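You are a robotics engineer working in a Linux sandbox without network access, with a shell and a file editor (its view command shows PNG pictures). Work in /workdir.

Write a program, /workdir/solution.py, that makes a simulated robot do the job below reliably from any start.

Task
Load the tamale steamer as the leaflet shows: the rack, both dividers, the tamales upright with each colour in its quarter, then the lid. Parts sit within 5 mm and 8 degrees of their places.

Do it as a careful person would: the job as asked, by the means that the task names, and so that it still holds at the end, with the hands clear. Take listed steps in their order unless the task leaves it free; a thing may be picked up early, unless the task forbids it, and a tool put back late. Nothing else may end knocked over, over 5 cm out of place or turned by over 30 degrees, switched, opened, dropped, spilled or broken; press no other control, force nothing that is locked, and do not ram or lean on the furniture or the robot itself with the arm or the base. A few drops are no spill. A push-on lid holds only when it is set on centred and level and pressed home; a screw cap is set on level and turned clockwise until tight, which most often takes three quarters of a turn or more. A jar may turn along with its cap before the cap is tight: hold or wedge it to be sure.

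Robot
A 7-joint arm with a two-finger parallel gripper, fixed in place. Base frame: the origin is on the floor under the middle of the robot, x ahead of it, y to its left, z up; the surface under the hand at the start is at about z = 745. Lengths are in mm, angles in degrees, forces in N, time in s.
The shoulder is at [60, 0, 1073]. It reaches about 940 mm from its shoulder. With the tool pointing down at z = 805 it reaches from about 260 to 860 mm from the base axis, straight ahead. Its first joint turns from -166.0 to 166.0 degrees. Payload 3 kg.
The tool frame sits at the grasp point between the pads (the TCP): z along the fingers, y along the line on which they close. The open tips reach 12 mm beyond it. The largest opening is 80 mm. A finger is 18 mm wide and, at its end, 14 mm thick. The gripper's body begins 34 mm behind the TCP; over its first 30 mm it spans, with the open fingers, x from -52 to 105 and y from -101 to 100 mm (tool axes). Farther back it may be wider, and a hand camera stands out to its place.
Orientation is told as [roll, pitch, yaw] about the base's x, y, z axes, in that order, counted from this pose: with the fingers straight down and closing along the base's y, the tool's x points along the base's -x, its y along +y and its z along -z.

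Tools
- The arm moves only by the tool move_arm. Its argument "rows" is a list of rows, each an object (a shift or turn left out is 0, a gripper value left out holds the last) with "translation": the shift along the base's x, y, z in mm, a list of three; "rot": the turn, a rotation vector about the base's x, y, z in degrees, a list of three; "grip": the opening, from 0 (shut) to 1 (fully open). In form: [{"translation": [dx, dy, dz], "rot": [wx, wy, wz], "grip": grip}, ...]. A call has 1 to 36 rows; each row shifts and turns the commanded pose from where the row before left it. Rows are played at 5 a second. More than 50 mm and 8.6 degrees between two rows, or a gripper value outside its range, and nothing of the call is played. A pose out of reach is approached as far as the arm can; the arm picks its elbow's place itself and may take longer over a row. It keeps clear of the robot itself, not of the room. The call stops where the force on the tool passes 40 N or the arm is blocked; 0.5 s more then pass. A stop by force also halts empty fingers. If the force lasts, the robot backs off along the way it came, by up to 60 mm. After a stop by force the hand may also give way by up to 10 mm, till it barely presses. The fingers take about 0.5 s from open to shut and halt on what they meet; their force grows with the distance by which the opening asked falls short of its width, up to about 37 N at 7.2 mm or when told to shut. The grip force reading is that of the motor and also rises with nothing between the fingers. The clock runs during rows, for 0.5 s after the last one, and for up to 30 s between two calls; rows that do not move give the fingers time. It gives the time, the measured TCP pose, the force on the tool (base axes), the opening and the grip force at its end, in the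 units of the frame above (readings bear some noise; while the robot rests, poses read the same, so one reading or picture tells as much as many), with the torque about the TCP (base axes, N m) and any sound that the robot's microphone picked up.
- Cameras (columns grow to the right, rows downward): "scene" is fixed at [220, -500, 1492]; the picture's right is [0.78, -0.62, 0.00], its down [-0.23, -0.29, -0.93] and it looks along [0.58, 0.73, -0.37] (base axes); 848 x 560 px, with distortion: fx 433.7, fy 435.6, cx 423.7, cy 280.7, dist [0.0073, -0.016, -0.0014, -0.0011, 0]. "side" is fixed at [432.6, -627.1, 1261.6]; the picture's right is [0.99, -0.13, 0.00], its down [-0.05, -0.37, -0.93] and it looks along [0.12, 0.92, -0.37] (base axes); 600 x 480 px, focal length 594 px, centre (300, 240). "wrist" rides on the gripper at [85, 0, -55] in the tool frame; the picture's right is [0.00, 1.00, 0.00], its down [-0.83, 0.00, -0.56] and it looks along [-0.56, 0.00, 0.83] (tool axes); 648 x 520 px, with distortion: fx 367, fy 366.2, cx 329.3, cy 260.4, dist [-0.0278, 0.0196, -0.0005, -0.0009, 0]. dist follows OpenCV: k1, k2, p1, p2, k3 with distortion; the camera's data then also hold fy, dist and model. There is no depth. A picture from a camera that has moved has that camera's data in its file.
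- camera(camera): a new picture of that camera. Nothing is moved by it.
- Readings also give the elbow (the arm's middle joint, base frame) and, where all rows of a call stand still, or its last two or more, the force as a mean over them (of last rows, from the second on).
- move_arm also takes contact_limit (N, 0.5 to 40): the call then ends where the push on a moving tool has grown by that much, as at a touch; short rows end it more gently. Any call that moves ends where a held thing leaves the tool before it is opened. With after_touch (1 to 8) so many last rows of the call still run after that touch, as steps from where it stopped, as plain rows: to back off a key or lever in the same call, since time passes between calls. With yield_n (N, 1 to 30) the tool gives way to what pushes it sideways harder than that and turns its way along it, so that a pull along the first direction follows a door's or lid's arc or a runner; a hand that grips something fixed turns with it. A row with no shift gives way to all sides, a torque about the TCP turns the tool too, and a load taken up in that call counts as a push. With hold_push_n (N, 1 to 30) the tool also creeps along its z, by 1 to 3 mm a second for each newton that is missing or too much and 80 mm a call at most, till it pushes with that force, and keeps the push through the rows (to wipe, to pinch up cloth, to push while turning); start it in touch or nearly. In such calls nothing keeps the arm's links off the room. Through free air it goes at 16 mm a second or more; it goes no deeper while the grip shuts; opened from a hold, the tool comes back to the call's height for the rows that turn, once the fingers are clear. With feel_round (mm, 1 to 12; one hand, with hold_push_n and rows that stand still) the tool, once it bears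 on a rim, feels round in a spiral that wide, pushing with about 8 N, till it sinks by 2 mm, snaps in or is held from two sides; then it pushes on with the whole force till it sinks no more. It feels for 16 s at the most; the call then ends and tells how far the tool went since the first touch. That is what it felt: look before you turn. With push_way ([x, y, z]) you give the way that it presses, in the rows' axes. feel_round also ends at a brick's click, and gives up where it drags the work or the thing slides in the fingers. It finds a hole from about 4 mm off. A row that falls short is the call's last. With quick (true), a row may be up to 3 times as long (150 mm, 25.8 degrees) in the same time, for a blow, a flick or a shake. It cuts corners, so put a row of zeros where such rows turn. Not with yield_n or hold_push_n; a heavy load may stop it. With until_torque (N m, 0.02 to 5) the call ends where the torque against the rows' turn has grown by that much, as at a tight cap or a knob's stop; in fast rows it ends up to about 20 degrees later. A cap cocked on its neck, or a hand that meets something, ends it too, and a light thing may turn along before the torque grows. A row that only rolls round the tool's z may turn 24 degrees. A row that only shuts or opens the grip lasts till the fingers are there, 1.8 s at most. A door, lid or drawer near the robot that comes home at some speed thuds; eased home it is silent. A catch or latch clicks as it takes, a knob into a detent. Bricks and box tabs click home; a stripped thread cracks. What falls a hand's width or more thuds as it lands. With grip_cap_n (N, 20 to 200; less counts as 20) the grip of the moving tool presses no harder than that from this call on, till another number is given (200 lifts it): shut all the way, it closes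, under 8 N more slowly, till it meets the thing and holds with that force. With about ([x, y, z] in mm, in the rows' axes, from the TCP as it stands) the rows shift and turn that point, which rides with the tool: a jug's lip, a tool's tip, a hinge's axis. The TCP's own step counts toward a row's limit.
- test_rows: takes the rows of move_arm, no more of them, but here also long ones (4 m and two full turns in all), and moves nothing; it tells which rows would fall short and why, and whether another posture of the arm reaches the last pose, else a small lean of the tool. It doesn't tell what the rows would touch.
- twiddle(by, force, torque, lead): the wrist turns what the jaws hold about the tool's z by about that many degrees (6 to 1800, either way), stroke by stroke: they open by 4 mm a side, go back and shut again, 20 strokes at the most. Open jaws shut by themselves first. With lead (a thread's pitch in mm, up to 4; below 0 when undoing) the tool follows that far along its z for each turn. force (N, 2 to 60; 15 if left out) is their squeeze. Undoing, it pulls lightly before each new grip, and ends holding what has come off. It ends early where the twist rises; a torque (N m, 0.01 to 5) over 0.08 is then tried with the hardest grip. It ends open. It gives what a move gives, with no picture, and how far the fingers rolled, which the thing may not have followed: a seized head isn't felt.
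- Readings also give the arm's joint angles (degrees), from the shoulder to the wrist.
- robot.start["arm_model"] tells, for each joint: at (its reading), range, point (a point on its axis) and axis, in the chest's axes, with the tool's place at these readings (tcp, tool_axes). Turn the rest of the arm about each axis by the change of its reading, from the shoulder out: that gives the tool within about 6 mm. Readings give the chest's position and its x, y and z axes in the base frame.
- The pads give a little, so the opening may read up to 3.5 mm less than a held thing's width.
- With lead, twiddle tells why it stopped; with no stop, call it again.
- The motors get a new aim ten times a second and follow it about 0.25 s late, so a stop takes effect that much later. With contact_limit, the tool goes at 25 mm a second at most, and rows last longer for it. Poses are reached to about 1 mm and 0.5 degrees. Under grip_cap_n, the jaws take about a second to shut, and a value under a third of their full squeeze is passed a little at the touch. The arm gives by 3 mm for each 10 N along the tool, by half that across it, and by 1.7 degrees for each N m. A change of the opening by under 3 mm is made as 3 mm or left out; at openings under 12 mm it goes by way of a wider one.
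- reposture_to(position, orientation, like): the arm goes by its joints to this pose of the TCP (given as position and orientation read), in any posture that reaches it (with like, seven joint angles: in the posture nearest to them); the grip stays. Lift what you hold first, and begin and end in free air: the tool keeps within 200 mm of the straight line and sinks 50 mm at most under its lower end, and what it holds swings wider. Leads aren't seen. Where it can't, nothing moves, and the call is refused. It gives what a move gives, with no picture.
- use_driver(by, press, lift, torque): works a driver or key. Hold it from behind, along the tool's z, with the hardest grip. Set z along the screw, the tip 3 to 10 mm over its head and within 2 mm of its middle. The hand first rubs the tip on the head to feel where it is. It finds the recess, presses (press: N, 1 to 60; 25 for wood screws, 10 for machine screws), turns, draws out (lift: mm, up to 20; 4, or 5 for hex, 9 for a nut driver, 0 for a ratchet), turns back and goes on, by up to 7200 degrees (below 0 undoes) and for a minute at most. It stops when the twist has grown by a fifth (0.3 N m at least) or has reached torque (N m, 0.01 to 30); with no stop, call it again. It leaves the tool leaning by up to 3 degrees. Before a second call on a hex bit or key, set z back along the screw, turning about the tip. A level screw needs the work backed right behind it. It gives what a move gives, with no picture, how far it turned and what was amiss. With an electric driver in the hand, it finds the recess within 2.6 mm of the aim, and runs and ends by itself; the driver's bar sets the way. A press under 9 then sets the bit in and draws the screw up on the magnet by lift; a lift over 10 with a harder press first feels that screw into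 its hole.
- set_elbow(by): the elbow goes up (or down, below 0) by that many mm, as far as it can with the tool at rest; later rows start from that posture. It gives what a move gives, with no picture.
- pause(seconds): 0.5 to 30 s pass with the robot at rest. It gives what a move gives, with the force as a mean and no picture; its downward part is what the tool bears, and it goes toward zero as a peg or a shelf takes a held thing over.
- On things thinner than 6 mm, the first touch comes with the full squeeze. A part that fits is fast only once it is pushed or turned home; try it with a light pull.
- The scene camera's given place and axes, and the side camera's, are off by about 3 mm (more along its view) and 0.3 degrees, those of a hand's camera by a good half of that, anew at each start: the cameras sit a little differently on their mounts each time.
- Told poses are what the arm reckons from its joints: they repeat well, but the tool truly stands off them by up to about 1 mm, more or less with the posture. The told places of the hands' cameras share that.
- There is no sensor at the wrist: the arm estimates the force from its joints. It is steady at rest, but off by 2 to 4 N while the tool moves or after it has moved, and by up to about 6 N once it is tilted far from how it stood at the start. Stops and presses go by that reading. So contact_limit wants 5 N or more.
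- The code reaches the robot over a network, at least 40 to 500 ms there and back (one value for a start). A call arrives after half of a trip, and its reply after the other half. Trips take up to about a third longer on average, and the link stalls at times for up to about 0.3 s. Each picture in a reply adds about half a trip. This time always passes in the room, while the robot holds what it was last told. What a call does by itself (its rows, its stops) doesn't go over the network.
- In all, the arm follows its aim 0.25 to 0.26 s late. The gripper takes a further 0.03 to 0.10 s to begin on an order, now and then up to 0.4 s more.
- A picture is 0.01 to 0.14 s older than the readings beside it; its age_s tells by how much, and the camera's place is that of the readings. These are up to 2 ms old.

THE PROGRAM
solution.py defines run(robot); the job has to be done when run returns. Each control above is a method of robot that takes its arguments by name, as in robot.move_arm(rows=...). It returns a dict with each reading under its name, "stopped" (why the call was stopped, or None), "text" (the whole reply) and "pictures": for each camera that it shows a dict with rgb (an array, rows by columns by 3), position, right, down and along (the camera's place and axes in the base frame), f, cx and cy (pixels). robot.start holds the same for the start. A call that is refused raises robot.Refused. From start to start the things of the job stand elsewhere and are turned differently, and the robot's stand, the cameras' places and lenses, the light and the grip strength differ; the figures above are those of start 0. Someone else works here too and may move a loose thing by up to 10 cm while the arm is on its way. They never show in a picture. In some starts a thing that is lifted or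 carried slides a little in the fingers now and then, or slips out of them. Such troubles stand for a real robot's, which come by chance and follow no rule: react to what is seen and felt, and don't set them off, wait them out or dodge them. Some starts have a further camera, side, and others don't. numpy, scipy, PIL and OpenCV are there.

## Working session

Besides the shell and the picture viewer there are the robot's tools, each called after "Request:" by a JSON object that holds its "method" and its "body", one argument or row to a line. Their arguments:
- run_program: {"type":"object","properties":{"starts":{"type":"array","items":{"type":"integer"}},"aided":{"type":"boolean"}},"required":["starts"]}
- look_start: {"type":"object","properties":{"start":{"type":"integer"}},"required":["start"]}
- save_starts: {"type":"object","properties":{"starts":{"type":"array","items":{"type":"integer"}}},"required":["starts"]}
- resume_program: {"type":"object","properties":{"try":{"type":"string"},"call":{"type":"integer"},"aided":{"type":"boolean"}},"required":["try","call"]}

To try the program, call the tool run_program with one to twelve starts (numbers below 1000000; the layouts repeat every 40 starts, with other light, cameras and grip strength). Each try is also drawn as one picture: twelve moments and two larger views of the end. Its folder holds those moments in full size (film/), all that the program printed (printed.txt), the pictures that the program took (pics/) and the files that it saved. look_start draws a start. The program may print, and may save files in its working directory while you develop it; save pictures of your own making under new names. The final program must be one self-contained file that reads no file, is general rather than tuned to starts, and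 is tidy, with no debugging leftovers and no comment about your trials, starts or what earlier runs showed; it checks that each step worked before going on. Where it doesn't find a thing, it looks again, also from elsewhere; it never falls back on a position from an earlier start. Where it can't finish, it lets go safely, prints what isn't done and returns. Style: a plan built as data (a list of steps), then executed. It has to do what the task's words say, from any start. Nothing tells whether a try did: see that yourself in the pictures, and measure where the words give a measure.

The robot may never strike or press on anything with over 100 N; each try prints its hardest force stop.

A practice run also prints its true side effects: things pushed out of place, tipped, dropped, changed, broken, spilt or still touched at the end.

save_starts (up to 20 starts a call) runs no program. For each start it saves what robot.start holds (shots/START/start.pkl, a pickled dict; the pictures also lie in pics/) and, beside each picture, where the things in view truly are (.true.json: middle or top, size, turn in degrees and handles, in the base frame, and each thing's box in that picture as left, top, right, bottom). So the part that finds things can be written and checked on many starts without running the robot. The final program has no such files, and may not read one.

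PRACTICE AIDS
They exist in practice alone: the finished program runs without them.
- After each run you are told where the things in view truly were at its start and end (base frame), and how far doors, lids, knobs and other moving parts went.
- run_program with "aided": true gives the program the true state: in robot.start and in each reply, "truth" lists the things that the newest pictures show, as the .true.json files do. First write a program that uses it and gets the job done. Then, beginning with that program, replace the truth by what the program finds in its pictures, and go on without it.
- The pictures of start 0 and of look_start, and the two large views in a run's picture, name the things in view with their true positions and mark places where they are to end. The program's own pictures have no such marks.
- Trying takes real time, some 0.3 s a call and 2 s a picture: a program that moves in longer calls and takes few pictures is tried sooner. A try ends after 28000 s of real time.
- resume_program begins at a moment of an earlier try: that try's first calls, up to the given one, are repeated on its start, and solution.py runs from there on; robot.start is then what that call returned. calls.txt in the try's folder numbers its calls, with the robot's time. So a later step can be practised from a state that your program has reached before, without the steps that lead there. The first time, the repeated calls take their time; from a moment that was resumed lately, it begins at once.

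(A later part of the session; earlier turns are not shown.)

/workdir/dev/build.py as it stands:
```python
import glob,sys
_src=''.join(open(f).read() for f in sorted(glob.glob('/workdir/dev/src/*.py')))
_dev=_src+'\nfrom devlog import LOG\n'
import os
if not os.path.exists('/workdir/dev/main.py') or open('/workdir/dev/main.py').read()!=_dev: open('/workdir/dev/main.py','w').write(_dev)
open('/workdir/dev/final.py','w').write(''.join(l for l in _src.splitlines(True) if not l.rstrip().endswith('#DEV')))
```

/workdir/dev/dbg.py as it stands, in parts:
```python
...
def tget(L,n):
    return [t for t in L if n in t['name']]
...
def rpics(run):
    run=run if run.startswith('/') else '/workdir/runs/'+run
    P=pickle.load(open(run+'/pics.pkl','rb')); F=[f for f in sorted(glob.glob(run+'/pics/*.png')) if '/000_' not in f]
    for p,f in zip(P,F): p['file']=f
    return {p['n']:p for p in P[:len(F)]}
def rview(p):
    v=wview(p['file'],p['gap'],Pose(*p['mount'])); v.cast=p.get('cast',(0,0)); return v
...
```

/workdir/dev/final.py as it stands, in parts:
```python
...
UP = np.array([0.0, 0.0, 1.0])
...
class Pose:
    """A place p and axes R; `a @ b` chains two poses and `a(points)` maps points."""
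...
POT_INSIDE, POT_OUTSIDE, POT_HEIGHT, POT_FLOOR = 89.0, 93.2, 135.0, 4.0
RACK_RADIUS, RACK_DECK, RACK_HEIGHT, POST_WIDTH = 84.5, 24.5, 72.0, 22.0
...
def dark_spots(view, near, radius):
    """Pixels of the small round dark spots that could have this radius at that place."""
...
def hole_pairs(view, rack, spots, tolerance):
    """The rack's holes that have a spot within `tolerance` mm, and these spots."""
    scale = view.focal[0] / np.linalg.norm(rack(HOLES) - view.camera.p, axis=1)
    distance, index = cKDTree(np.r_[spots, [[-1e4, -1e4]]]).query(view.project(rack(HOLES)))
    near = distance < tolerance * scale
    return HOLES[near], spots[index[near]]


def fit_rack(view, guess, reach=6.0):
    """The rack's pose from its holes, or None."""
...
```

```bash
cd /workdir/dev && cat src/35_find.py src/40_hand.py
```

```text
# ---------------------------------------------------------------- finding the parts

def dark_spots(view, near, radius):
    """Pixels of the small round dark spots that could have this radius at that place."""
    sigma = max(1.0, 0.7 * radius * view.focal[0] / np.linalg.norm(near - view.camera.p))
    grey = blurred(np.log(view.rgb.mean(2) + 20), sigma)
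    xx, yy, xy = (cv2.Sobel(grey, cv2.CV_32F, a, b, scale=sigma ** 2 / 4) for a, b in ((2, 0), (0, 2), (1, 1)))
    depth = blurred((xx + yy) / 2 - np.hypot((xx - yy) / 2, xy), 0.4 * sigma)
    y, x = np.nonzero((depth == cv2.dilate(depth, np.ones((5, 5)))) & (depth > 0.012) & (view.open > 0))

    def offset(before, after):
        return 0.5 * (before - after) / (before + after - 2 * depth[y, x] - 1e-9)

    return np.c_[x + offset(depth[y, x - 1], depth[y, x + 1]), y + offset(depth[y - 1, x], depth[y + 1, x])]


def hole_pairs(view, rack, spots, tolerance):
    """The rack's holes that have a spot within `tolerance` mm, and these spots."""
    scale = view.focal[0] / np.linalg.norm(rack(HOLES) - view.camera.p, axis=1)
    distance, index = cKDTree(np.r_[spots, [[-1e4, -1e4]]]).query(view.project(rack(HOLES)))
    near = distance < tolerance * scale
    return HOLES[near], spots[index[near]]


def fit_rack(view, guess, reach=6.0):
    """The rack's pose from its holes, or None."""
    spots = dark_spots(view, guess(RACK_DECK * UP), 2.3)
    if len(spots) < 25:
        return None
    steps = np.arange(-reach, reach + 0.1, 2.0)
    shifts, tree, starts = lattice(steps, steps, [0]), cKDTree(spots), []
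    pixel = view.focal[0] / np.linalg.norm(guess.p - view.camera.p)
    for yaw in np.arange(-45, 45, 1.5):
        turned = guess @ Pose(R=about_z(yaw))
        distance = tree.query(view.project(turned(HOLES) + shifts[:, None]))[0]
        score = np.exp(-(distance / (2.5 * pixel)) ** 2).sum(1)
        starts.append((score.max(), turned.shifted(shifts[score.argmax()])))
    best, most = None, 35
    for _, rack in sorted(starts, key=lambda start: -start[0])[:6]:
        for tolerance in (4, 3, 2, 1.2):
            holes, pixels = hole_pairs(view, rack, spots, tolerance)
            if len(holes) > 10:
                rack = rack.nudged(least_squares(
                    lambda x: (view.project(rack.nudged(x)(holes)) - pixels).ravel(),
                    np.zeros(6), loss="soft_l1", f_scale=0.5, max_nfev=12).x)
        count = len(hole_pairs(view, rack, spots, 0.8)[0])
        if count > most:
            best, most = rack, count
    return best


def calibrate(views, racks):
    """How the hand camera sits on its mount, from views of the resting rack and its pose in each.

    Returns the camera's correction, and the largest disagreement left between the views in mm."""
    corners = circle(60, RACK_DECK, 4)
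    seen = [view.camera.inverse @ rack for view, rack in zip(views, racks)]

    def misfits(x):
        mount, common = Pose().nudged(x[:6]), racks[0].nudged(x[6:])(corners)
        return np.array([(view.told @ mount @ rack)(corners) - common for view, rack in zip(views, seen)])

    x = least_squares(lambda x: np.r_[misfits(x).ravel() / 0.6, x[:3] / 1.8, x[3:6] / 0.18], np.zeros(12)).x
    return Pose().nudged(x[:6]), np.abs(misfits(x)).max()


def find_board(views):
    """The board's pose, with its y axis pointing away from the robot, or None."""
    board = search(board_shape, views, Pose((400, 0, BOARD_TOP)), (400, 640), 40, np.arange(0, 180, 10))[0]
    board = fit(board_shape, views, board, (30, 30, 0, 0, 0, 6), blurs=(4, 2))
    board = fit(board_outline, views, board, (8, 8, 0, 0, 0, 2))
    if agreement(board_shape, views, board, "blue") < 0.25:
        return None
    return board if board.R[:, 1] @ board.p > 0 else board @ Pose(R=about_z(180))


def colour_cast(view):
    """How far the hues of a picture are off, judged by the board."""
    board = (view.map("blue")[..., 0] > 0.5) & (view.rgb.max(2) < 245)
    return np.clip(np.median(view.hues()[board], axis=0) - BOARD_HUE, -0.1, 0.1) if board.sum() > 2000 else (0, 0)


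def ground(board, point):
    """Height of the board or of the table under a point."""
    return BOARD_TOP if np.all(np.abs(board.inverse(point)[:2]) < BOARD_HALF) else TABLE_TOP


def grounded(view, board, pose, anchor, lift=0.0):
    """The pose slid along the line of sight to an anchor point, onto the board, the table, or each near their border."""
    ray = anchor - view.camera.p
    levels = {ground(board, anchor + shift) for shift in circle(14, 0, 8)}
    return [pose.shifted(ray * (level + lift - pose.p[2]) / ray[2]) for level in levels]


def best_fit(shape, views, guesses, spread, least, **keywords):
    """The best of the refined guesses, or None if even that agrees too little with the pictures."""
    poses = [fit(shape, views, guess, spread, **keywords) for guess in guesses]
    best = max(poses, key=lambda pose: evidence(shape, views, pose, pose.p[None], pose.R[None], 0.7)[0])
    return best if max(agreement(shape, [view], best) for view in views) > least else None


def find_pot(views, near, reach):
    """The pot's pose, turned as nearly like `near` as its two handles allow, or None."""
    guesses = [fit(rim_shape, views, guess, (4, 4, 0, 0, 0, 0), blurs=(2,))
               for guess in search(rim_shape, views, near, reach, 6, keep=2)]
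    guesses = [search(pot_shape, views, guess, (0, 0), 1, np.arange(-90, 90, 1.5), blur=2)[0] for guess in guesses]
    return best_fit(pot_shape, views, guesses, (2.5, 2.5, 0, 0, 0, 1.5), 0.4, blurs=(2, 0.7))


def centred_on_rim(view, pot):
    """The pot's pose, shifted till its rim looks the same all the way round."""
    rings = pot([circle(radius, POT_HEIGHT, 120) for radius in np.arange(86, 96.1, 0.5)])

    def crispness(shift):
        light, seen = np.moveaxis(view.sample("light", 0, view.project(rings + shift)), 2, 0)
        return ((np.diff(light, axis=0) @ (seen.min(0) > 0.99)) ** 2).sum()

    shift = np.zeros(3)
    for step in (1, 0.5, 0.25, 0.12):
        shift = max(shift + step * lattice((0, 1, -1), (0, 1, -1), [0]), key=crispness)
    return pot.shifted(shift)


def squared_up(view, pot):
    """The pot's pose, turned till each handle is its own mirror image in a picture from above."""
    half = lattice(np.arange(16, 38), np.r_[-126:-100, 101:127], [112])

    def lopsided(pose):
        left, right = (view.sample("edges", 1, view.project(pose(half * (side, 1, 1)))[None])[0] for side in (1, -1))
        seen = left[:, 2] * right[:, 2]
        return seen @ np.abs(np.hypot(*left.T[:2]) - np.hypot(*right.T[:2])) / (seen.sum() + 1e-6)

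    return min((pot @ Pose(R=about_z(angle)) for angle in sorted(np.arange(-3, 3, 0.1), key=abs)), key=lopsided)


def find_rack(views, near, reach):
    """The rack's pose, or None."""
    for guess in search(rack_shape, views, near.shifted(-3 * UP), reach, 8, keep=4, spacing=60):
        view = max(views, key=lambda view: agreement(rack_shape, [view], guess, "grey") - 1e-3 * apart(view.camera.p, guess.p))
        rack = fit_rack(view, fit(rack_shape, [view], guess, (5, 5, 3, 0, 0, 0)))
        if rack:
            return rack
    return None


def find_lid(views, near, reach):
    guesses = search(lid_shape, views, near, reach, 8, keep=3, spacing=60)
    lid = best_fit(lid_shape, views, guesses, (4, 4, 3, 1.5, 1.5, 0), 0.55)
    return lid if lid and max(agreement(lid_shape, [view], lid, "dark") for view in views) > 0.5 else None


def find_leaflet(views, board):
    near = board @ Pose((0, 230, -BOARD_THICK))
    guess = search(leaflet_shape, views, near, (240, 100), 16, np.arange(-24, 25, 6))
    return best_fit(leaflet_shape, views, guess, (12, 12, 0, 0, 0, 4), 0.3)


def find_divider(views, near, reach, yaws=(-3, 0, 3), leans=(0,)):
    """The pose of a divider that stands on its lower edge, or None."""
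    guesses = [guess for lean in leans for guess in search(
        divider_shape, views, near @ Pose(R=turn([lean, 0, 0])), reach, 3, yaws, blur=2, keep=2, spacing=6)]
    guesses.sort(key=lambda guess: -evidence(divider_shape, views, guess, guess.p[None], guess.R[None], 2)[0])
    spread = (2, 2, 0, 2 * any(leans), 0, 1.2)
    return best_fit(divider_shape, views, guesses[:4], spread, 0.35, blurs=(2, 0.7), frame=near.R)


def lying(middle, yaw):
    """A tamale on its side, its cap towards yaw."""
    return Pose(middle - TAMALE_HEIGHT / 2 * direction(yaw), swing(UP, direction(yaw)))


def middle_of(tamale):
    return tamale(TAMALE_HEIGHT / 2 * UP)


def tamale_quality(view, colour, pose):
    """About 1 where a tamale shows well at this pose, and under 0.4 where none is."""
    shape = tamale_shape(colour)
    return min(1.5 * agreement(shape, [view], pose), *(agreement(shape, [view], pose, k) for k in (colour, "husk")))


def find_caps(view, colour, pot):
    """The poses of the tamales of one colour that stand in the pot."""
    shape, found = cap_shape(colour), []
    for blob in view.blobs(colour, 60, 15000):
        guess = Pose(view.on_level(blob, pot.p[2] + DECK + TAMALE_HEIGHT)[0] - TAMALE_HEIGHT * UP)
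        if apart(guess.p, pot.p) < POT_INSIDE - 8 and agreement(shape, [view], guess, colour) > 0.5:
            pose = best_fit(shape, [view], [guess], (2, 2, 0, 0, 0, 0), 0.35, blurs=(2, 0.7))
            if pose and agreement(shape, [view], pose, colour) > 0.7:
                found.append(pose)
    return found


def find_tamales(view, colour, board, pot):
    """The poses of the tamales of one colour that stand or lie on the board or the table."""
    shape, standing, fallen, blobs = tamale_shape(colour), [], [], []
    for blob in view.blobs(colour, 14, 15000):
        local = board.inverse(view.on_level(blob, board.p[2] + 50)[0])
        in_pot = apart(view.on_level(blob, pot.p[2] + POT_HEIGHT)[0], pot.p) < POT_INSIDE
        if abs(local[0]) < 560 and -330 < local[1] < 420 and not in_pot:
            blobs.append(blob)
    for blob in blobs:
        height = ground(board, view.on_level(blob, board.p[2] + TAMALE_HEIGHT)[0])
        guess = Pose(view.on_level(blob, height + TAMALE_HEIGHT - 1)[0] - (TAMALE_HEIGHT - 1) * UP)
        if agreement(cap_shape(colour), [view], guess, colour) > 0.6 and tamale_quality(view, colour, guess) > 0.2:
            pose = fit(shape, [view], guess, (2, 2, 0, 0, 0, 0), blurs=(2, 0.7))
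            if tamale_quality(view, colour, pose) > 0.4 and agreement(cap_shape(colour), [view], pose) > 0.3:
                standing.append(pose)
    for blob in blobs:
        middle = view.on_level(blob, ground(board, view.on_level(blob, board.p[2] + 25)[0]) + TAMALE_RADIUS)[0]
        scale = view.focal[0] / np.linalg.norm(middle - view.camera.p)
        if any(apart(view.project(pose(np.arange(0, 101, 10)[:, None] * UP)), blob).min() < 24 * scale for pose in standing):
            continue
        guesses = []
        for yaw in range(0, 360, 15):
            facing = unit(np.cross(direction(yaw), np.cross(view.camera.p - middle, direction(yaw))))
            guesses.append(lying(view.on_level(blob, middle[2] + 14 * facing[2])[0] - 14 * facing, yaw))
        guess = max(guesses, key=lambda g: evidence(shape, [view], g, g.p[None], g.R[None], 2)[0])
        if tamale_quality(view, colour, guess) > 0.25:
            ends = [guess, lying(middle_of(guess), heading(-guess.axis))]
            pose = best_fit(shape, [view], ends, (4, 4, 0, 0, 0, 4), 0.3, blurs=(2, 0.7))
            if pose and tamale_quality(view, colour, pose) > 0.65:
                fallen.append(pose)
    for pose in sorted(fallen, key=lambda pose: -tamale_quality(view, colour, pose)):
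        if all(np.linalg.norm(middle_of(pose) - middle_of(other)) > 30 for other in standing):
            standing.append(pose)
    return standing


# ---------------------------------------------------------------- the hand and the room it needs

DOWN = np.diag([-1.0, 1.0, -1.0])  # tool axes with the fingers straight down
FULL_OPENING = 80.0
SHORTEST_REACH, LONGEST_REACH = 200.0, 712.0  # from the shoulder to the wrist's middle
TWIST_RANGE = (-108.0, 198.0)


def box_skin(low, high, step):
    """Points on the faces of a box."""
    points = lattice(*(np.linspace(a, b, int(np.ceil(abs(b - a) / step)) + 1) for a, b in zip(low, high)))
    return points[np.any(np.isclose(points, low) | np.isclose(points, high), axis=1)]


PALM = np.concatenate([box_skin((-20, -101, -34), (20, 101, -44), 12), box_skin((-29, -101, -70), (29, 101, -100), 30),
                       box_skin((-53, -18, -44), (-30, 18, -81), 18), box_skin((75, -22, -48), (97, 22, -60), 12),
                       box_skin((30, -22, -68), (110, 22, -82), 20)])


def finger_skin(gap):
    """Points on the two fingers: a straight pad, then a shank that flares outward."""
    points = [(x, side * (gap / 2 + y), z) for side in (1, -1) for x in (-9, -3, 3, 9)
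              for y, z in ((0, 12), (7, 12), (14.5, 12), (0, 0), (14.5, 3), (14.5, -6), (20, -14), (26, -22), (26, -34))]
    return np.array(points, float)


def finger_outlines(gap):
    """Corner sets whose hulls cover the fingers in the hand camera's picture."""
    pad = lattice((-9.5, 9.5), (gap / 2 - 1, gap / 2 + 15), (-8, 12))
    shank = np.r_[pad[pad[:, 2] < 0], lattice((-11, 11), (gap / 2 + 6, gap / 2 + 27), (-21, -34))]
    return [corners * (1, side, 1) for corners in (pad, shank) for side in (1, -1)]


def tool_pose(place, yaw, lean=(0, 0, 0)):
    return Pose(place, turn(lean) @ about_z(yaw) @ DOWN)


def yaw_and_lean(tool):
    lean = swing(-UP, tool.axis)
    return heading((lean.T @ tool.R @ DOWN)[:, 0]), turn_of(lean)


@dataclass
class Solid:
    """An obstacle: a box between two corners, or a turned body with a (height, radius) profile."""
    pose: Pose
    low: tuple = None
    high: tuple = None
    profile: tuple = None
    hollow: bool = False  # the room outside the profile is solid, as round the inside of a pot

    def distance(self, points):
        local = (points - self.pose.p) @ self.pose.R
        if self.profile is None:
            beyond = np.maximum(self.low - local, local - self.high)
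        else:
            heights, radii = zip(*self.profile)
            across = np.hypot(local[:, 0], local[:, 1]) - np.interp(local[:, 2], heights, radii)
            beyond = np.c_[-across if self.hollow else across,
                           np.maximum(heights[0] - local[:, 2], local[:, 2] - heights[-1])]
        return np.linalg.norm(np.maximum(beyond, 0), axis=1) + np.minimum(beyond.max(1), 0)


def drum(pose, radius, height, hollow=False):
    return Solid(pose, profile=((0, radius), (height, radius)), hollow=hollow)


@dataclass
class Posture:
    wrist: np.ndarray  # the wrist's middle
    inward: np.ndarray  # from the tool's axis to the wrist's middle
    stretch: float  # from the shoulder to the wrist's middle
    bend: float  # of the hand, down from the forearm's line
    roll: float  # of the forearm, to either side
    twist: float  # of the last joint, from where the hand camera faces the robot


class Links:
    """A rough model of the arm, with the elbow up."""

    def __init__(self, shoulder):
        self.shoulder = np.array(shoulder, float)
        self.dead_ends = []

    def forearm(self, wrist, offset=0.0):
        """The direction from the wrist to the elbow; the forearm's own axis is 12 degrees steeper."""
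        home = self.shoulder - wrist
        length = np.linalg.norm(home)
        rise = np.arccos(np.clip((393 ** 2 + length ** 2 - 327 ** 2) / (2 * 393 * length), -1, 1)) + np.radians(offset)
        return np.cos(rise) * home / length + np.sin(rise) * square_to(home / length, UP)

    def posture(self, tool):
        back = tool(-207 * UP)
        inward = straight = square_to(tool.axis, self.shoulder - back)
        for _ in range(2):
            forearm = self.forearm(back + 88 * inward, 12)
            bend = forearm @ straight
            inward = square_to(tool.axis, forearm + max(0.0, 0.3 - bend) * straight)
        wrist = back + 88 * inward
        return Posture(wrist, inward, np.linalg.norm(wrist - self.shoulder), np.degrees(np.arcsin(bend)),
                       np.degrees(np.arccos(min(inward @ straight, 1))), wrap(heading(inward @ tool.R) - 45) + 45)

    def azimuth(self, tool):
        return heading(tool(-207 * UP) - self.shoulder)

    def strain(self, tool):
        """A cost that grows near the arm's limits and where it has stuck, and is infinite beyond the limits."""
        arm = self.posture(tool)
        margin, inner = min(arm.twist - TWIST_RANGE[0], TWIST_RANGE[1] - arm.twist), apart(arm.wrist, self.shoulder)
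        if not SHORTEST_REACH - 5 < arm.stretch < LONGEST_REACH + 0.5 or margin < 0 or inner < 140 or arm.bend < -22:
            return np.inf
        stuck = sum(tool.resembles(pose, 120, 35) for pose in self.dead_ends)
        return (max(0, arm.stretch - 680, 235 - arm.stretch) / 4 + max(0, arm.stretch - 708) + max(0, 230 - inner) / 8
                + max(0, 35 + arm.roll / 2 - margin) / 8 + max(0, 10 - arm.bend) * (1 + arm.roll / 15) / 4 + 25 * stuck)

    def in_reach(self, tool):
        """The pose, shifted to or from the shoulder as far as it takes to be in reach."""
        for _ in range(3):
            arm = self.posture(tool)
            excess = arm.stretch - np.clip(arm.stretch, SHORTEST_REACH, LONGEST_REACH)
            if not excess:
                break
            tool = tool.shifted(excess * unit((self.shoulder - arm.wrist) * (1, 1, 0)))
        return tool

    def balls(self, tool):
        """Middles and radii of balls that cover the wrist and the forearm."""
        arm = self.posture(tool)
        wrist, sideways, forearm = arm.wrist, np.cross(tool.axis, arm.inward), self.forearm(arm.wrist)
        middles = [tool(-125 * UP), tool(-170 * UP), tool(-230 * UP), wrist]
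        middles += [wrist + side * 70 * sideways + along * forearm for side in (1, -1) for along in (0, 70)]
        middles += [wrist + along * forearm for along in (90, 170, 250)]
        return np.array(middles), np.array([50, 50, 55, 58] + [52] * 4 + [62] * 3, float)

    def clearances(self, tool, gap, solids, load=np.zeros((0, 3))):
        """The least distance to each solid from the arm, the hand and the points of its load."""
        middles, radii = self.balls(tool)
        points = np.r_[middles, tool(np.r_[PALM, finger_skin(gap), load])]
        radii = np.pad(radii, (0, len(points) - len(radii)))
        return np.array([(solid.distance(points) - radii).min() for solid in solids])

    def way(self, start, goal, stride, swing_per_row=8.0):
        """Poses one row apart on a straight line, easing in and out, with the wrist inside its range."""
        (yaw0, lean0), (yaw1, lean1) = yaw_and_lean(start), yaw_and_lean(goal)
        rough = self.posture(goal).twist - self.posture(start).twist + wrap(self.azimuth(goal) - self.azimuth(start))
        change = rough + wrap(yaw1 - yaw0 - rough)
        rows = max(np.linalg.norm(goal.p - start.p) / stride, (abs(change) + np.linalg.norm(lean1 - lean0)) / swing_per_row)
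        if rows < 0.001:
            return []
        count = int(np.ceil(1.5 * rows)) + 1
        shares = [t * t * (3 - 2 * t) for t in np.arange(1, count + 1) / count]
        return [self.in_reach(tool_pose(start.p + t * (goal.p - start.p), yaw0 + t * change, lean0 + t * (lean1 - lean0)))
                for t in shares]
```

```bash
cd /workdir/dev && cat > bias.py <<'EOF'
from dbg import *
np.set_printoptions(precision=1)
rows=[]
for run in sorted(sum((glob.glob('/workdir/runs/'+a+'*') for a in sys.argv[1:]),[])):
    P=rpics(run); out={}
    for n,p in sorted(P.items()):
        for f in p.get('fits',[]):
            if f['pose'] is None or not p['truth']: continue
            pose=Pose(*f['pose']); tool=Pose(*p['tool'])
            if 'divider' in f['name'] and f['tag'] in('hover','held'):
                t=[t for t in p['truth'] if f['name'] in t['name']]
                if not t: continue
                e=pose((0,0,45))-t[0]['centre']; ax=pose.R[:,0]*np.sign(pose.R[:,0]@tool.R[:,0])
                out[f['name'][0]+f['tag']]=e@ax
                if f['tag']=='held':
                    g=[g for g in p['fits'] if g['tag']=='pot']; tp=[t for t in p['truth'] if 'pot' in t['name']]
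                    if g and tp: out[f['name'][0]+'pot']=(Pose(*g[0]['guess']).p-tp[0]['centre'])@ax
    ks=('lhover','lheld','lpot','uhover','uheld','upot')
    if all(k in out for k in ks): rows.append([out[k] for k in ks]); print(run[14:],np.array(rows[-1]))
rows=np.array(rows); print(ks,rows.mean(0),rows.std(0)); print('net l',(rows[:,1]-rows[:,2]).mean(),(rows[:,1]-rows[:,2]).std(),'net u',(rows[:,4]-rows[:,5]).mean(),(rows[:,4]-rows[:,5]).std())
EOF
python3 bias.py 026; python3 bias.py 022 023 024 | tail -2
```

```text
026_start130 [-1.  -0.8 -1.  -0.3 -0.4  0.2]
026_start69 [-0.3 -1.4 -0.5  0.5  0.1  1.8]
026_start70 [ 0.1  0.3  0.1  1.2  0.9 -1.2]
026_start71 [-1.3 -1.6 -1.  -2.  -1.5 -2.1]
026_start72 [ 0.2  1.4 -0.7  0.5  0.7 -1.2]
026_start73 [ 2.6  1.9 -0.5  2.3  1.3 -1.5]
026_start74 [ 1.5  0.8  1.1  2.5  2.8 -0.7]
026_start75 [-0.9 -0.5 -0.8 -1.1 -0.7  0.6]
026_start76 [-0.5 -1.1 -0.6  0.5  0.4 -1.6]
026_start77 [-1.1 -0.2 -0.9 -0.1  1.  -1.3]
026_start78 [-0.9 -0.4 -1.  -0.1 -0.6  1. ]
026_start79 [ 1.5  0.5 -0.   1.  -0.4  0.9]
('lhover', 'lheld', 'lpot', 'uhover', 'uheld', 'upot') [-0.  -0.1 -0.5  0.4  0.3 -0.4] [1.2 1.1 0.6 1.2 1.1 1.2]
net l 0.3762107143030491 0.9703722957001046 net u 0.7268692522944694 1.8267914966127305
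('lhover', 'lheld', 'lpot', 'uhover', 'uheld', 'upot') [-0.9 -0.8 -0.5 -0.7 -0.7 -0. ] [1.2 1.2 1.1 1.4 3.6 0.9]
net l -0.31285992347297964 0.8272384588472436 net u -0.6466914013966377 3.735861574889044
```

```bash
cd /workdir/dev && cat slips.py; grep -l "divider slipped" ../runs/*/printed.txt | while read f; do echo "$f: $(grep -c 'divider slipped' $f) | $(tail -1 $f | cut -c1-80)"; done; echo; ls -d ../runs/0{19,20,21,22,23,24,26,27}_* | wc -l; for f in ../runs/0{18,19,20,21,22,23,24,26,27}_*/printed.txt; do tail -1 $f | grep -q "is loaded" || echo "$f: $(head -2 $f | tr '\n' '|' | cut -c1-200)"; done
```

```text
import glob,re,numpy as np
n=0;picks=0;runs=0;with_=0
for f in sorted(glob.glob('/workdir/runs/0[12]*_start*/log.txt')):
    if int(f.split('/')[3][:3])<15: continue
    L=open(f).read().split('\n'); g=None; runs+=1; k=0
    for i,l in enumerate(L):
        m=re.search(r'mv \[([^\]]*)\]',l)
        if m and "{'grip': 0}" in l: g=np.array(m[1].split(),float); picks+=1; moves=0
        elif m and g is not None: moves+=1
        if 'held thing left' in l or ('slipped out' in l and 'held thing left' not in L[i-1]):
            m=m or re.search(r'mv \[([^\]]*)\]',L[i-1]); p=np.array(m[1].split(),float); n+=1;k+=1
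            nxt=[x for x in L[i:i+40] if 'relocated' in x][:1]
            print(f.split('/')[3],'move',moves,'up %.0f side %.0f'%(p[2]-g[2],np.hypot(*(p-g)[:2])),'|',nxt and nxt[0].split('relocated')[1].split('|')[0])
    with_+=k>0
print(n,picks,runs,with_)
../runs/016_start10/printed.txt: 2 | Not done: put the lower divider in; put the upper divider in; stand the first gr
../runs/022_start30/printed.txt: 1 | The steamer is loaded.
../runs/022_start34/printed.txt: 1 | The steamer is loaded.
../runs/023_start42/printed.txt: 1 | Not done: put the upper divider in; stand the first green tamale in; stand the s
../runs/023_start44/printed.txt: 1 | Not done: put the lower divider in; put the upper divider in; stand the first gr

70
../runs/018_start18/printed.txt: time_s: 505.7|position: [376.4, 100.0, 940.5]|
../runs/019_start18/printed.txt: {'position': [376.4, 100.0, 940.5], 'orientation': [0.2, -27.3, 46.7], 'joint angles': [-15.2, -38.2, 41.2, 173.8, 78.9, 34.7, -89.5], 'elbow': [-66.9, 90.9, 1360.0]}|every row is in reach|
../runs/020_start27/printed.txt: {'position': [246.9, 546.7, 879.7], 'orientation': [0.0, -45.2, 65.2], 'joint angles': [94.7, 27.4, -23.2, 142.8, -2.5, -32.8, 15.5], 'elbow': [75.0, 214.1, 1319.1]}|would fall short: row 1 (row 1: jo
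../runs/021_start18/printed.txt: stand the second yellow tamale in: the arm did not get where it should (out of reach)|stand the second yellow tamale in: the arm did not get where it should (out of reach)|
../runs/021_start35/printed.txt: stand the second yellow tamale in: the yellow tamale cannot be reached|stand the second yellow tamale in: the yellow tamale cannot be reached|
../runs/022_start29/printed.txt: stand the second red tamale in: the red tamale slipped out of the fingers|stand the second red tamale in: the red tamale cannot be reached|
../runs/023_start42/printed.txt: put the upper divider in: the upper divider slipped out of the fingers|put the upper divider in: something is in the way, 74 mm above the goal|
../runs/023_start44/printed.txt: put the lower divider in: the lower divider slipped out of the fingers|put the lower divider in: the lower divider cannot be reached|
../runs/023_start50/printed.txt: put the upper divider in: the upper divider cannot be reached|put the upper divider in: the upper divider cannot be brought to its place|
../runs/024_start50/printed.txt: stand the second yellow tamale in: the yellow tamale cannot be reached|stand the second yellow tamale in: the yellow tamale cannot be reached|
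../runs/024_start61/printed.txt: put the upper divider in: something is in the way, 14 mm above the goal|put the upper divider in: something is in the way, 22 mm above the goal|
```

```bash
cd /workdir/dev && awk '/== put the lower/{f=1} f' ../runs/023_start44/log.txt | cut -c1-190 | sed 's/ q \[.*\] D/ D/' | head -40; echo; awk '/== put the lower/{f=1} f' ../runs/016_start10/log.txt | cut -c1-190 | sed 's/ q \[.*\] D/ D/' | grep -v "^\[[0-9]*\]   mv.*[^g]  $" | head -50; cat dbg.py
```

```text
[47] == put the lower divider in
[48] grip lower divider load 0.00 1.47 [ 0.  0. 81.] D634 bend50 roll0 tw76
[49]   mv [409.2 573.9 918.9] err [-0.  -0.2 -0.1] 0.29 F [ 0.6 -0.8  0. ] gap 79.90 D587 bend52 roll0 tw77   
[50] hover lower divider [420.1 624.6 799. ] yaw -44.9 tilt 0.0 | true [-0.9 -1.4  0. ] dyaw 0.1 tilt 0 moved [-2.4  0.9  0. ]
[51]   mv [409.3 573.8 919.1] err [ 0.1 -0.1  0.2] 0.00 F [ 0.7 -0.9  0. ] gap 21.40 D587 bend52 roll0 tw77 {'grip': 22.0}  
[52]   mv [420.  624.2 918.8] err [-0.1 -0.4 -0.3] 0.50 F [-2.2  0.1 -0.6] gap 21.40 D633 bend57 roll0 tw75   
[53]   mv [420.  624.3 869.7] err [-0.1 -0.3 -0.3] 0.22 F [-0.9 -1.   1.7] gap 21.40 D632 bend52 roll0 tw75   
[54]   mv [420.4 624.4 835.2] err [ 0.3 -0.2  0.2] 0.20 F [-1.3 -2.4 -1.2] gap 21.40 D634 bend50 roll0 tw75 {'contact_limit': 7.0}  
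[55]   mv [420.2 624.1 835.3] err [-0.2 -0.3  0.1] 0.41 F [1.3 0.1 1.5] gap 1.70 D634 bend50 roll0 tw75 {'grip': 0}  
[56]   mv [419.7 624.2 864.9] err [-0.5  0.1 -0.4] 0.14 F [0.9 0.6 0. ] gap 1.30 D633 bend52 roll0 tw75   
[58]   mv [419.6 624.3 924.9] err [-185.1  289.3  -67.1] 0.02 F [ 0.1 -1.1  0.6] gap 0.00 D635 bend58 roll0 tw75  STOP stopped in row 5: the held thing left t
[58] SETBACK the lower divider slipped out of the fingers
[59]   mv [420.  624.5 964.6] err [ 0.4  0.2 -0.3] 0.14 F [ 0.  -1.7 -3.2] gap 0.00 D641 bend62 roll0 tw75   
[61]   mv [ 408.9  602.3 1032.5] err [ 0.1 -0.1 -0.2] 0.13 F [-0.9 -1.7  0.6] gap 0.00 D521 bend18 roll0 tw180   
[62]   mv [ 409.6  602.  1033.1] err [ 0.7 -0.3  0.6] 0.00 F [ 0.5 -1.9 -1.6] gap 79.90 D521 bend18 roll0 tw180 {'grip': 80.0}  
[63] relocated lower divider [445.6 641.3 786. ] yaw -45.1 tilt 44.6 | true [  5.6  -3.7 -22. ] dyaw -0.1 tilt 40
[65]   mv [ 578.2  317.2 1037.5] err [-0.8 -0.1 -0.4] 0.19 F [-0.4 -0.7  0.1] gap 79.90 D436 bend14 roll0 tw181   
[66] pot [604.7 335.  821.5] yaw -45.0 tilt 0.0 | true [-0.3 -1.   0.5] dyaw -0.0 tilt 0 moved [0. 0. 0.] q 0.39
[66] SETBACK the lower divider cannot be reached
[67]   mv [ 577.9  317.5 1077.3] err [-0.3  0.3 -0.2] 0.10 F [-0.5  0.4  0.1] gap 79.90 D446 bend19 roll0 tw181   
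[69]   mv [ 411.9  597.1 1032.5] err [-0.3 -0.1 -0.2] 0.13 F [ 2.  -0.7  0.8] gap 79.90 D519 bend18 roll0 tw180   
[70] relocated lower divider [445.9 641.3 786. ] yaw -45.1 tilt 44.7 | true [  5.9  -3.7 -22. ] dyaw -0.1 tilt 40
[72]   mv [ 578.9  317.  1037.2] err [-0.1 -0.4 -0.7] 0.17 F [-1.2  0.3 -0.7] gap 79.90 D436 bend13 roll0 tw180   
[73] pot [604.9 334.9 821.5] yaw -45.0 tilt 0.0 | true [-0.1 -1.1  0.5] dyaw -0.0 tilt 0 moved [ 0.1 -0.1  0. ] q 0.43
[73] SETBACK the lower divider cannot be reached
[74]   mv [ 578.6  317.6 1077.5] err [-0.3  0.6  0.3] 0.10 F [-0.2 -2.4 -0.7] gap 79.90 D447 bend19 roll0 tw180   
[76]   mv [ 412.4  597.2 1033.6] err [-0.  -0.   0.9] 0.14 F [ 2.  -2.8 -0.7] gap 79.90 D519 bend18 roll0 tw180   
[77] relocated lower divider [445.2 641.6 786. ] yaw -45.1 tilt 44.7 | true [  5.2  -3.4 -22. ] dyaw -0.1 tilt 40
[79]   mv [ 579.6  317.2 1037.5] err [ 0.5 -0.  -0.4] 0.31 F [-1.1 -1.3 -0.5] gap 79.90 D436 bend13 roll0 tw181   
[80] pot [604.8 335.  821.5] yaw -45.0 tilt 0.0 | true [-0.2 -1.   0.5] dyaw 0.0 tilt 0 moved [-0.   0.1  0. ] q 0.45
[80] SETBACK the lower divider cannot be reached
[81]   mv [ 579.3  317.3 1077.3] err [-0.3  0.1 -0.2] 0.10 F [ 0.8  1.2 -1.9] gap 79.90 D447 bend19 roll0 tw181   
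[83]   mv [ 411.   597.5 1032.8] err [-0.8  0.   0.1] 0.19 F [-0.3 -1.3 -1.5] gap 79.90 D519 bend18 roll0 tw180   
[84] relocated lower divider [445.6 641.3 786. ] yaw -45.0 tilt 44.7 | true [  5.6  -3.7 -22. ] dyaw -0.0 tilt 40
[86]   mv [ 579.2  317.6 1037.6] err [ 0.1  0.2 -0.3] 0.30 F [-1.8 -1.1  0.3] gap 79.90 D438 bend14 roll0 tw180   
[87] pot [604.9 334.6 821.5] yaw -45.0 tilt 0.0 | true [-0.1 -1.4  0.5] dyaw -0.0 tilt 0 moved [ 0.1 -0.4  0. ] q 0.41
[87] SETBACK the lower divider cannot be reached
[88]   mv [ 579.   317.7 1077.6] err [-0.2  0.1  0. ] 0.00 F [2.  0.  0.5] gap 79.90 D448 bend20 roll0 tw180   
[90]   mv [ 412.3  597.4 1032.3] err [ 0.1  0.3 -0.4] 0.35 F [-0.8 -1.1 -0.1] gap 79.90 D519 bend18 roll0 tw180   
[91] relocated lower divider [445.2 641.5 786. ] yaw -45.1 tilt 44.7 | true [  5.2  -3.5 -22. ] dyaw -0.1 tilt 40

[58] == put the lower divider in
[59] grip lower divider load 5.99 [ 0.  0. 81.] 697.55 72.24
[61] hover lower divider [418.5 697.8 799. ] yaw -44.8 tilt 0.0 | true [-2.5  1.8  0. ] dyaw 0.2 tilt 0 moved [-0.4 -0.3  0. ]
[68]   mv [418.4 697.6 894.4] err [-184.6  290.6  -97.6] 0.36 F [-2.  -2.2  2.1] gap 0.00  STOP stopped in row 3: the held thing left the tool; the commanded pose is now the measured one  st
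[68] SETBACK the lower divider slipped out of the fingers
[70] grip lower divider load 5.25 [ 0.  0. 81.] 696.75 72.26
[73] hover lower divider [416.4 697.1 799. ] yaw -45.1 tilt 2.6 | true [-2.6  1.1 -0. ] dyaw -0.1 tilt 3 moved [-0.1  0.8  0. ]
[80]   mv [414.4 695.2 986.2] err [-188.6  288.2   -5.8] 2.60 F [-2.1 -2.3 -1.1] gap 0.00  STOP stopped in row 8: the held thing left the tool; the commanded pose is now the measured one  st
[80] SETBACK the lower divider slipped out of the fingers
[82] grip lower divider load 5.17 [ 0.  0. 81.] 696.42 72.10
[85] hover lower divider NONE 
[88] relocated lower divider [425.9 692.6 799. ] yaw -43.2 tilt 0.0 | true [-10.1 -27.4  -9. ] dyaw 1.8 tilt 40
[89] grip lower divider load 5.57 [ 0.  0. 81.] 695.93 74.67
[91] hover lower divider NONE 
[94] relocated lower divider [431.4 687.9 799. ] yaw -43.4 tilt 0.0 | true [ -4.6 -32.1  -9. ] dyaw 1.6 tilt 40
[95] grip lower divider load 5.19 [ 0.  0. 81.] 694.39 75.01
[97] hover lower divider NONE 
[100] relocated lower divider [432.5 686.8 799. ] yaw -43.6 tilt 0.0 | true [ -3.5 -33.2  -9. ] dyaw 1.4 tilt 40
[101] grip lower divider load 5.07 [ 0.  0. 81.] 693.91 74.87
[103] hover lower divider NONE 
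[106] relocated lower divider [432.5 687.1 799. ] yaw -43.1 tilt 0.0 | true [ -3.5 -32.9  -9. ] dyaw 1.9 tilt 40
[107] grip lower divider load 5.14 [ 0.  0. 81.] 694.21 75.32
[109] hover lower divider NONE 
[112] relocated lower divider [432.8 686.2 799. ] yaw -43.1 tilt 0.0 | true [ -3.2 -33.8  -9. ] dyaw 1.9 tilt 40
[113] grip lower divider load 4.96 [ 0.  0. 81.] 693.50 75.39
[115] hover lower divider [430.5 677.5 798.3] yaw -44.5 tilt 10.5 | true [ -5.5 -42.5  -9.7] dyaw 0.5 tilt 40 moved [ 3.4 -2.8  0. ]
[120] SETBACK the fingers missed the lower divider
[122] grip lower divider load 1.07 [ 0.  0. 81.] 645.00 72.87
[125] hover lower divider NONE 
[128] relocated lower divider [433.4 685.2 799. ] yaw -43.0 tilt 2.1 | true [ -2.6 -34.8  -9. ] dyaw 2.0 tilt 40
[129] grip lower divider load 6.86 [ 0.  0. 81.] 701.08 75.88
[131] hover lower divider NONE 
[134] relocated lower divider [432.7 685.4 799. ] yaw -43.0 tilt 2.1 | true [ -3.3 -34.6  -9. ] dyaw 2.0 tilt 40
[135] grip lower divider load 6.81 [ 0.  0. 81.] 700.90 75.80
[137] hover lower divider NONE 
[140] relocated lower divider [432.1 686.4 799. ] yaw -43.0 tilt 2.1 | true [ -3.9 -33.6  -9. ] dyaw 2.0 tilt 40
[141] grip lower divider load 6.96 [ 0.  0. 81.] 701.49 75.73
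[143] hover lower divider NONE 
[146] relocated lower divider [432.6 685.7 799. ] yaw -43.1 tilt 2.1 | true [ -3.4 -34.3  -9. ] dyaw 1.9 tilt 40
[147] grip lower divider load 6.85 [ 0.  0. 81.] 701.07 75.72
[149] hover lower divider NONE 
[152] relocated lower divider [432.3 685.6 799. ] yaw -43.1 tilt 2.1 | true [ -3.7 -34.4  -9. ] dyaw 1.9 tilt 40
[153] grip lower divider load 6.81 [ 0.  0. 81.] 700.88 75.71
[155] hover lower divider NONE 
[158] relocated lower divider [432.4 685.4 799. ] yaw -43.1 tilt 2.1 | true [ -3.6 -34.6  -9. ] dyaw 1.9 tilt 40
[158] SETBACK the lower divider was not found in its place
[160] grip lower divider load 6.79 [ 0.  0. 81.] 700.79 75.66
[162] hover lower divider NONE 
[165] relocated lower divider [432.4 685.9 799. ] yaw -43.0 tilt 2.1 | true [ -3.6 -34.1  -9. ] dyaw 2.0 tilt 40
[166] grip lower divider load 6.88 [ 0.  0. 81.] 701.18 75.76
import sys,json,glob,pickle,numpy as np,cv2
sys.path.insert(0,'/workdir/dev')
exec(open('/workdir/dev/build.py').read())
from main import *
from cam import stack,grid
def pic(f):
    f=f.replace('.png','').replace('.json','')
    d=json.load(open(f+'.json')); d['rgb']=cv2.imread(f+'.png')[:,:,::-1].copy(); return d
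def save(f,rgb): cv2.imwrite(f,np.ascontiguousarray(np.clip(rgb,0,255).astype(np.uint8)[:,:,::-1]))
def warp(v,o,ex,ey,xr,yr,res):
    X,Y=np.meshgrid(np.arange(*xr,res),np.arange(*yr,res))
    uv=v.project(np.array(o)+X[...,None]*np.array(ex)+Y[...,None]*np.array(ey)).astype(np.float32)
    return cv2.remap(v.rgb,uv[...,0],uv[...,1],cv2.INTER_CUBIC)
def draw(v,items,sc=2,crop=False,gain=1.0):
    im=cv2.resize(np.clip(v.rgb*gain,0,255).astype(np.uint8),None,fx=sc,fy=sc,interpolation=cv2.INTER_CUBIC); U=[]
    for shape,pose in items:
        for f in shape(pose.inverse(v.camera.p)):
            uv=(v.project(pose(f.points))+.5)*sc-.5; U.append(uv)
            c=(0,255,0) if isinstance(f,Lines) else (255,0,255) if f.weight>0 else (0,255,255)
            for u in uv: cv2.circle(im,(int(round(u[0]*8)),int(round(u[1]*8))),8,c,-1,cv2.LINE_AA,3)
    if crop and U:
        U=np.concatenate(U); a=np.maximum(U.min(0)-25,0).astype(int); b=(U.max(0)+25).astype(int); im=im[a[1]:b[1],a[0]:b[0]]
    return im
def mosaic(ims,n): return stack([stack(ims[i:i+n]) for i in range(0,len(ims),n)],0)
def dataset(run):
    L=json.load(open(run+'/log.json')); F=[f for f in sorted(glob.glob(run+'/pics/*.png')) if '/000_' not in f]
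    assert len(L)==len(F),(len(L),len(F))
    for l,f in zip(L,F): l['file']=f
    return L
_cz=np.array([-0.563,0,0.8264]); CAMT=Pose([85,0,-55],np.c_[[0,1,0],np.cross(_cz,[0,1,0]),_cz])
def wview(f,gap=80,mount=Pose()):
    p=pic(f)
    if 'wrist' not in f: return View(p)
    v=View(p); tool=v.told@CAMT.inverse
    v=View(p,[tool(b) for b in finger_outlines(gap)],mount); v.tool=tool; return v
def tpose(t):
    return Pose(np.array(t['centre'])-UP*t['size'][2]/2,about_z(t['yaw']))
def tget(L,n):
    return [t for t in L if n in t['name']]
np.set_printoptions(precision=2,suppress=True,linewidth=200)
def mount(s):
    M=pickle.load(open('/workdir/dev/mounts.pkl','rb')); return Pose(*M[s])
def rpics(run):
    run=run if run.startswith('/') else '/workdir/runs/'+run
    P=pickle.load(open(run+'/pics.pkl','rb')); F=[f for f in sorted(glob.glob(run+'/pics/*.png')) if '/000_' not in f]
    for p,f in zip(P,F): p['file']=f
    return {p['n']:p for p in P[:len(F)]}
def rview(p):
    v=wview(p['file'],p['gap'],Pose(*p['mount'])); v.cast=p.get('cast',(0,0)); return v
def shape_of(name):
    w=name.split()
    return {'rack':rack_shape,'pot':pot_shape,'lid':lid_shape,'divider':divider_shape}.get(w[-1]) or tamale_shape(w[0])
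def show(items,out='/workdir/dev/m1.png',n=2,sc=1.2,marks=True):
    ims=[]
    for run,k in items:
        p=rpics(run)[k]; v=rview(p)
        it=[(shape_of(f['name']),Pose(*(f['pose'] or f['guess']))) for f in p.get('fits',[]) if (f['pose'] or f['guess'])] if marks else []
        im=draw(v,it,sc); cv2.putText(im,f'{run} {k}',(5,18),0,0.55,(255,255,0),2); ims.append(im)
    while len(ims)%n: ims.append(ims[0]*0)
    save(out,mosaic(ims,n))
```

```bash
cd /workdir/dev && cat > rackchk.py <<'EOF'
from dbg import *
import time
np.set_printoptions(precision=1)
E=[]
for run in sorted(sum((glob.glob('/workdir/runs/'+a+'*') for a in sys.argv[1:]),[])):
    P=rpics(run)
    for n,p in sorted(P.items()):
        F=p.get('fits',[])
        if any(f['tag']=='check' and f['name']=='upper divider' and f['pose'] for f in F):
            pot=Pose(*[f for f in F if f['tag']=='pot'][-1]['pose']); v=rview(p)
            r=fit_rack(v,pot@Pose(POT_FLOOR*UP))
            tp=tget(p['truth'],'pot')[0]; tr=tget(p['truth'],'rack')[0]
            true=(np.array(tr['centre'])-tp['centre'])[:2]
            if r is None: print(run[14:],'NONE'); continue
            cnt=len(hole_pairs(v,r,dark_spots(v,r(RACK_DECK*UP),2.3),0.8)[0])
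            est=(r(RACK_DECK*UP)-pot.p)[:2]; E.append(est-true)
            print(run[14:],'est',est,'true',true,'err',est-true,'holes',cnt,'z %.1f tilt %.1f'%(r.p[2]-pot.p[2],r.tilt))
print(np.mean(E,0),np.std(E,0))
EOF
python3 rackchk.py 026 024 023
```

```text
023_start37 est [-0.9  1. ] true [-1.  1.] err [0.1 0. ] holes 83 z 4.7 tilt 0.2
023_start38 est [-0.7  0.2] true [-1.  1.] err [ 0.3 -0.8] holes 92 z 3.1 tilt 0.0
023_start39 est [-1.4  0.4] true [-1.  1.] err [-0.4 -0.6] holes 96 z 2.9 tilt 0.0
023_start40 est [ 0.7 -0.2] true [1. 0.] err [-0.3 -0.2] holes 88 z 2.4 tilt 0.1
023_start41 est [-2.2 -0.5] true [-2.  0.] err [-0.2 -0.5] holes 93 z 4.0 tilt 0.4
023_start45 est [ 0.1 -1. ] true [ 0. -1.] err [ 0.1 -0. ] holes 82 z 4.2 tilt 0.8
023_start46 est [-0.5  0.8] true [-1.  1.] err [ 0.5 -0.2] holes 94 z 3.6 tilt 0.1
023_start49 est [-1.3 -2.4] true [-1. -2.] err [-0.3 -0.4] holes 92 z 3.7 tilt 0.6
023_start60 est [0.1 2.7] true [0. 3.] err [ 0.1 -0.3] holes 85 z 2.9 tilt 0.4
024_start10 est [-1.3 -0.3] true [-1.  0.] err [-0.3 -0.3] holes 77 z 3.1 tilt 0.6
024_start42 est [-0.8  0.5] true [-1.  1.] err [ 0.2 -0.5] holes 87 z 3.6 tilt 0.2
024_start50 est [-0.1  1.5] true [0. 1.] err [-0.1  0.5] holes 72 z 3.7 tilt 0.6
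024_start62 est [ 1.9 -0.5] true [2. 0.] err [-0.1 -0.5] holes 88 z 4.0 tilt 0.3
024_start63 est [-0.7 -1.3] true [-1. -2.] err [0.3 0.7] holes 85 z 3.4 tilt 0.3
024_start64 est [-1.  -0.4] true [-1. -1.] err [-0.   0.6] holes 88 z 3.6 tilt 0.1
024_start65 est [-2.  -0.1] true [-2.  0.] err [-0.  -0.1] holes 89 z 3.6 tilt 0.2
024_start66 est [-1.7  1.9] true [-2.  2.] err [ 0.3 -0.1] holes 87 z 3.9 tilt 0.2
024_start67 est [-1.6 -1.9] true [-2. -1.] err [ 0.4 -0.9] holes 89 z 4.5 tilt 0.1
024_start68 est [-0.5  0.8] true [-1.  0.] err [0.5 0.8] holes 88 z 3.9 tilt 0.3
024_start90 est [-0.9 -1. ] true [-1.  0.] err [ 0.1 -1. ] holes 95 z 3.0 tilt 0.7
026_start130 est [0.6 0. ] true [0. 0.] err [0.6 0. ] holes 81 z 3.8 tilt 0.9
026_start69 est [0.1 0.8] true [0. 0.] err [0.1 0.8] holes 91 z 4.0 tilt 0.1
026_start70 est [ 2.3 -0.4] true [2. 0.] err [ 0.3 -0.4] holes 84 z 3.8 tilt 0.1
026_start71 est [0.3 2.1] true [1. 2.] err [-0.7  0.1] holes 82 z 4.4 tilt 0.2
026_start72 est [0.2 2.6] true [1. 3.] err [-0.8 -0.4] holes 89 z 3.1 tilt 0.6
026_start73 est [0.7 3. ] true [0. 3.] err [ 0.7 -0. ] holes 86 z 2.1 tilt 0.2
026_start74 est [2.5 1.6] true [3. 2.] err [-0.5 -0.4] holes 83 z 4.0 tilt 0.6
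026_start75 est [-0.9 -0. ] true [0. 0.] err [-0.9 -0. ] holes 92 z 4.0 tilt 0.4
026_start76 est [ 0.9 -0.4] true [1. 0.] err [-0.1 -0.4] holes 87 z 4.0 tilt 0.4
026_start77 est [1.2 0.5] true [1. 0.] err [0.2 0.5] holes 86 z 5.0 tilt 0.2
026_start78 est [-1.3 -0.7] true [-1.  0.] err [-0.3 -0.7] holes 96 z 3.6 tilt 0.2
026_start79 est [-1.1 -0.1] true [0. 0.] err [-1.1 -0.1] holes 94 z 4.9 tilt 0.1
[-0.  -0.1] [0.4 0.5]
```

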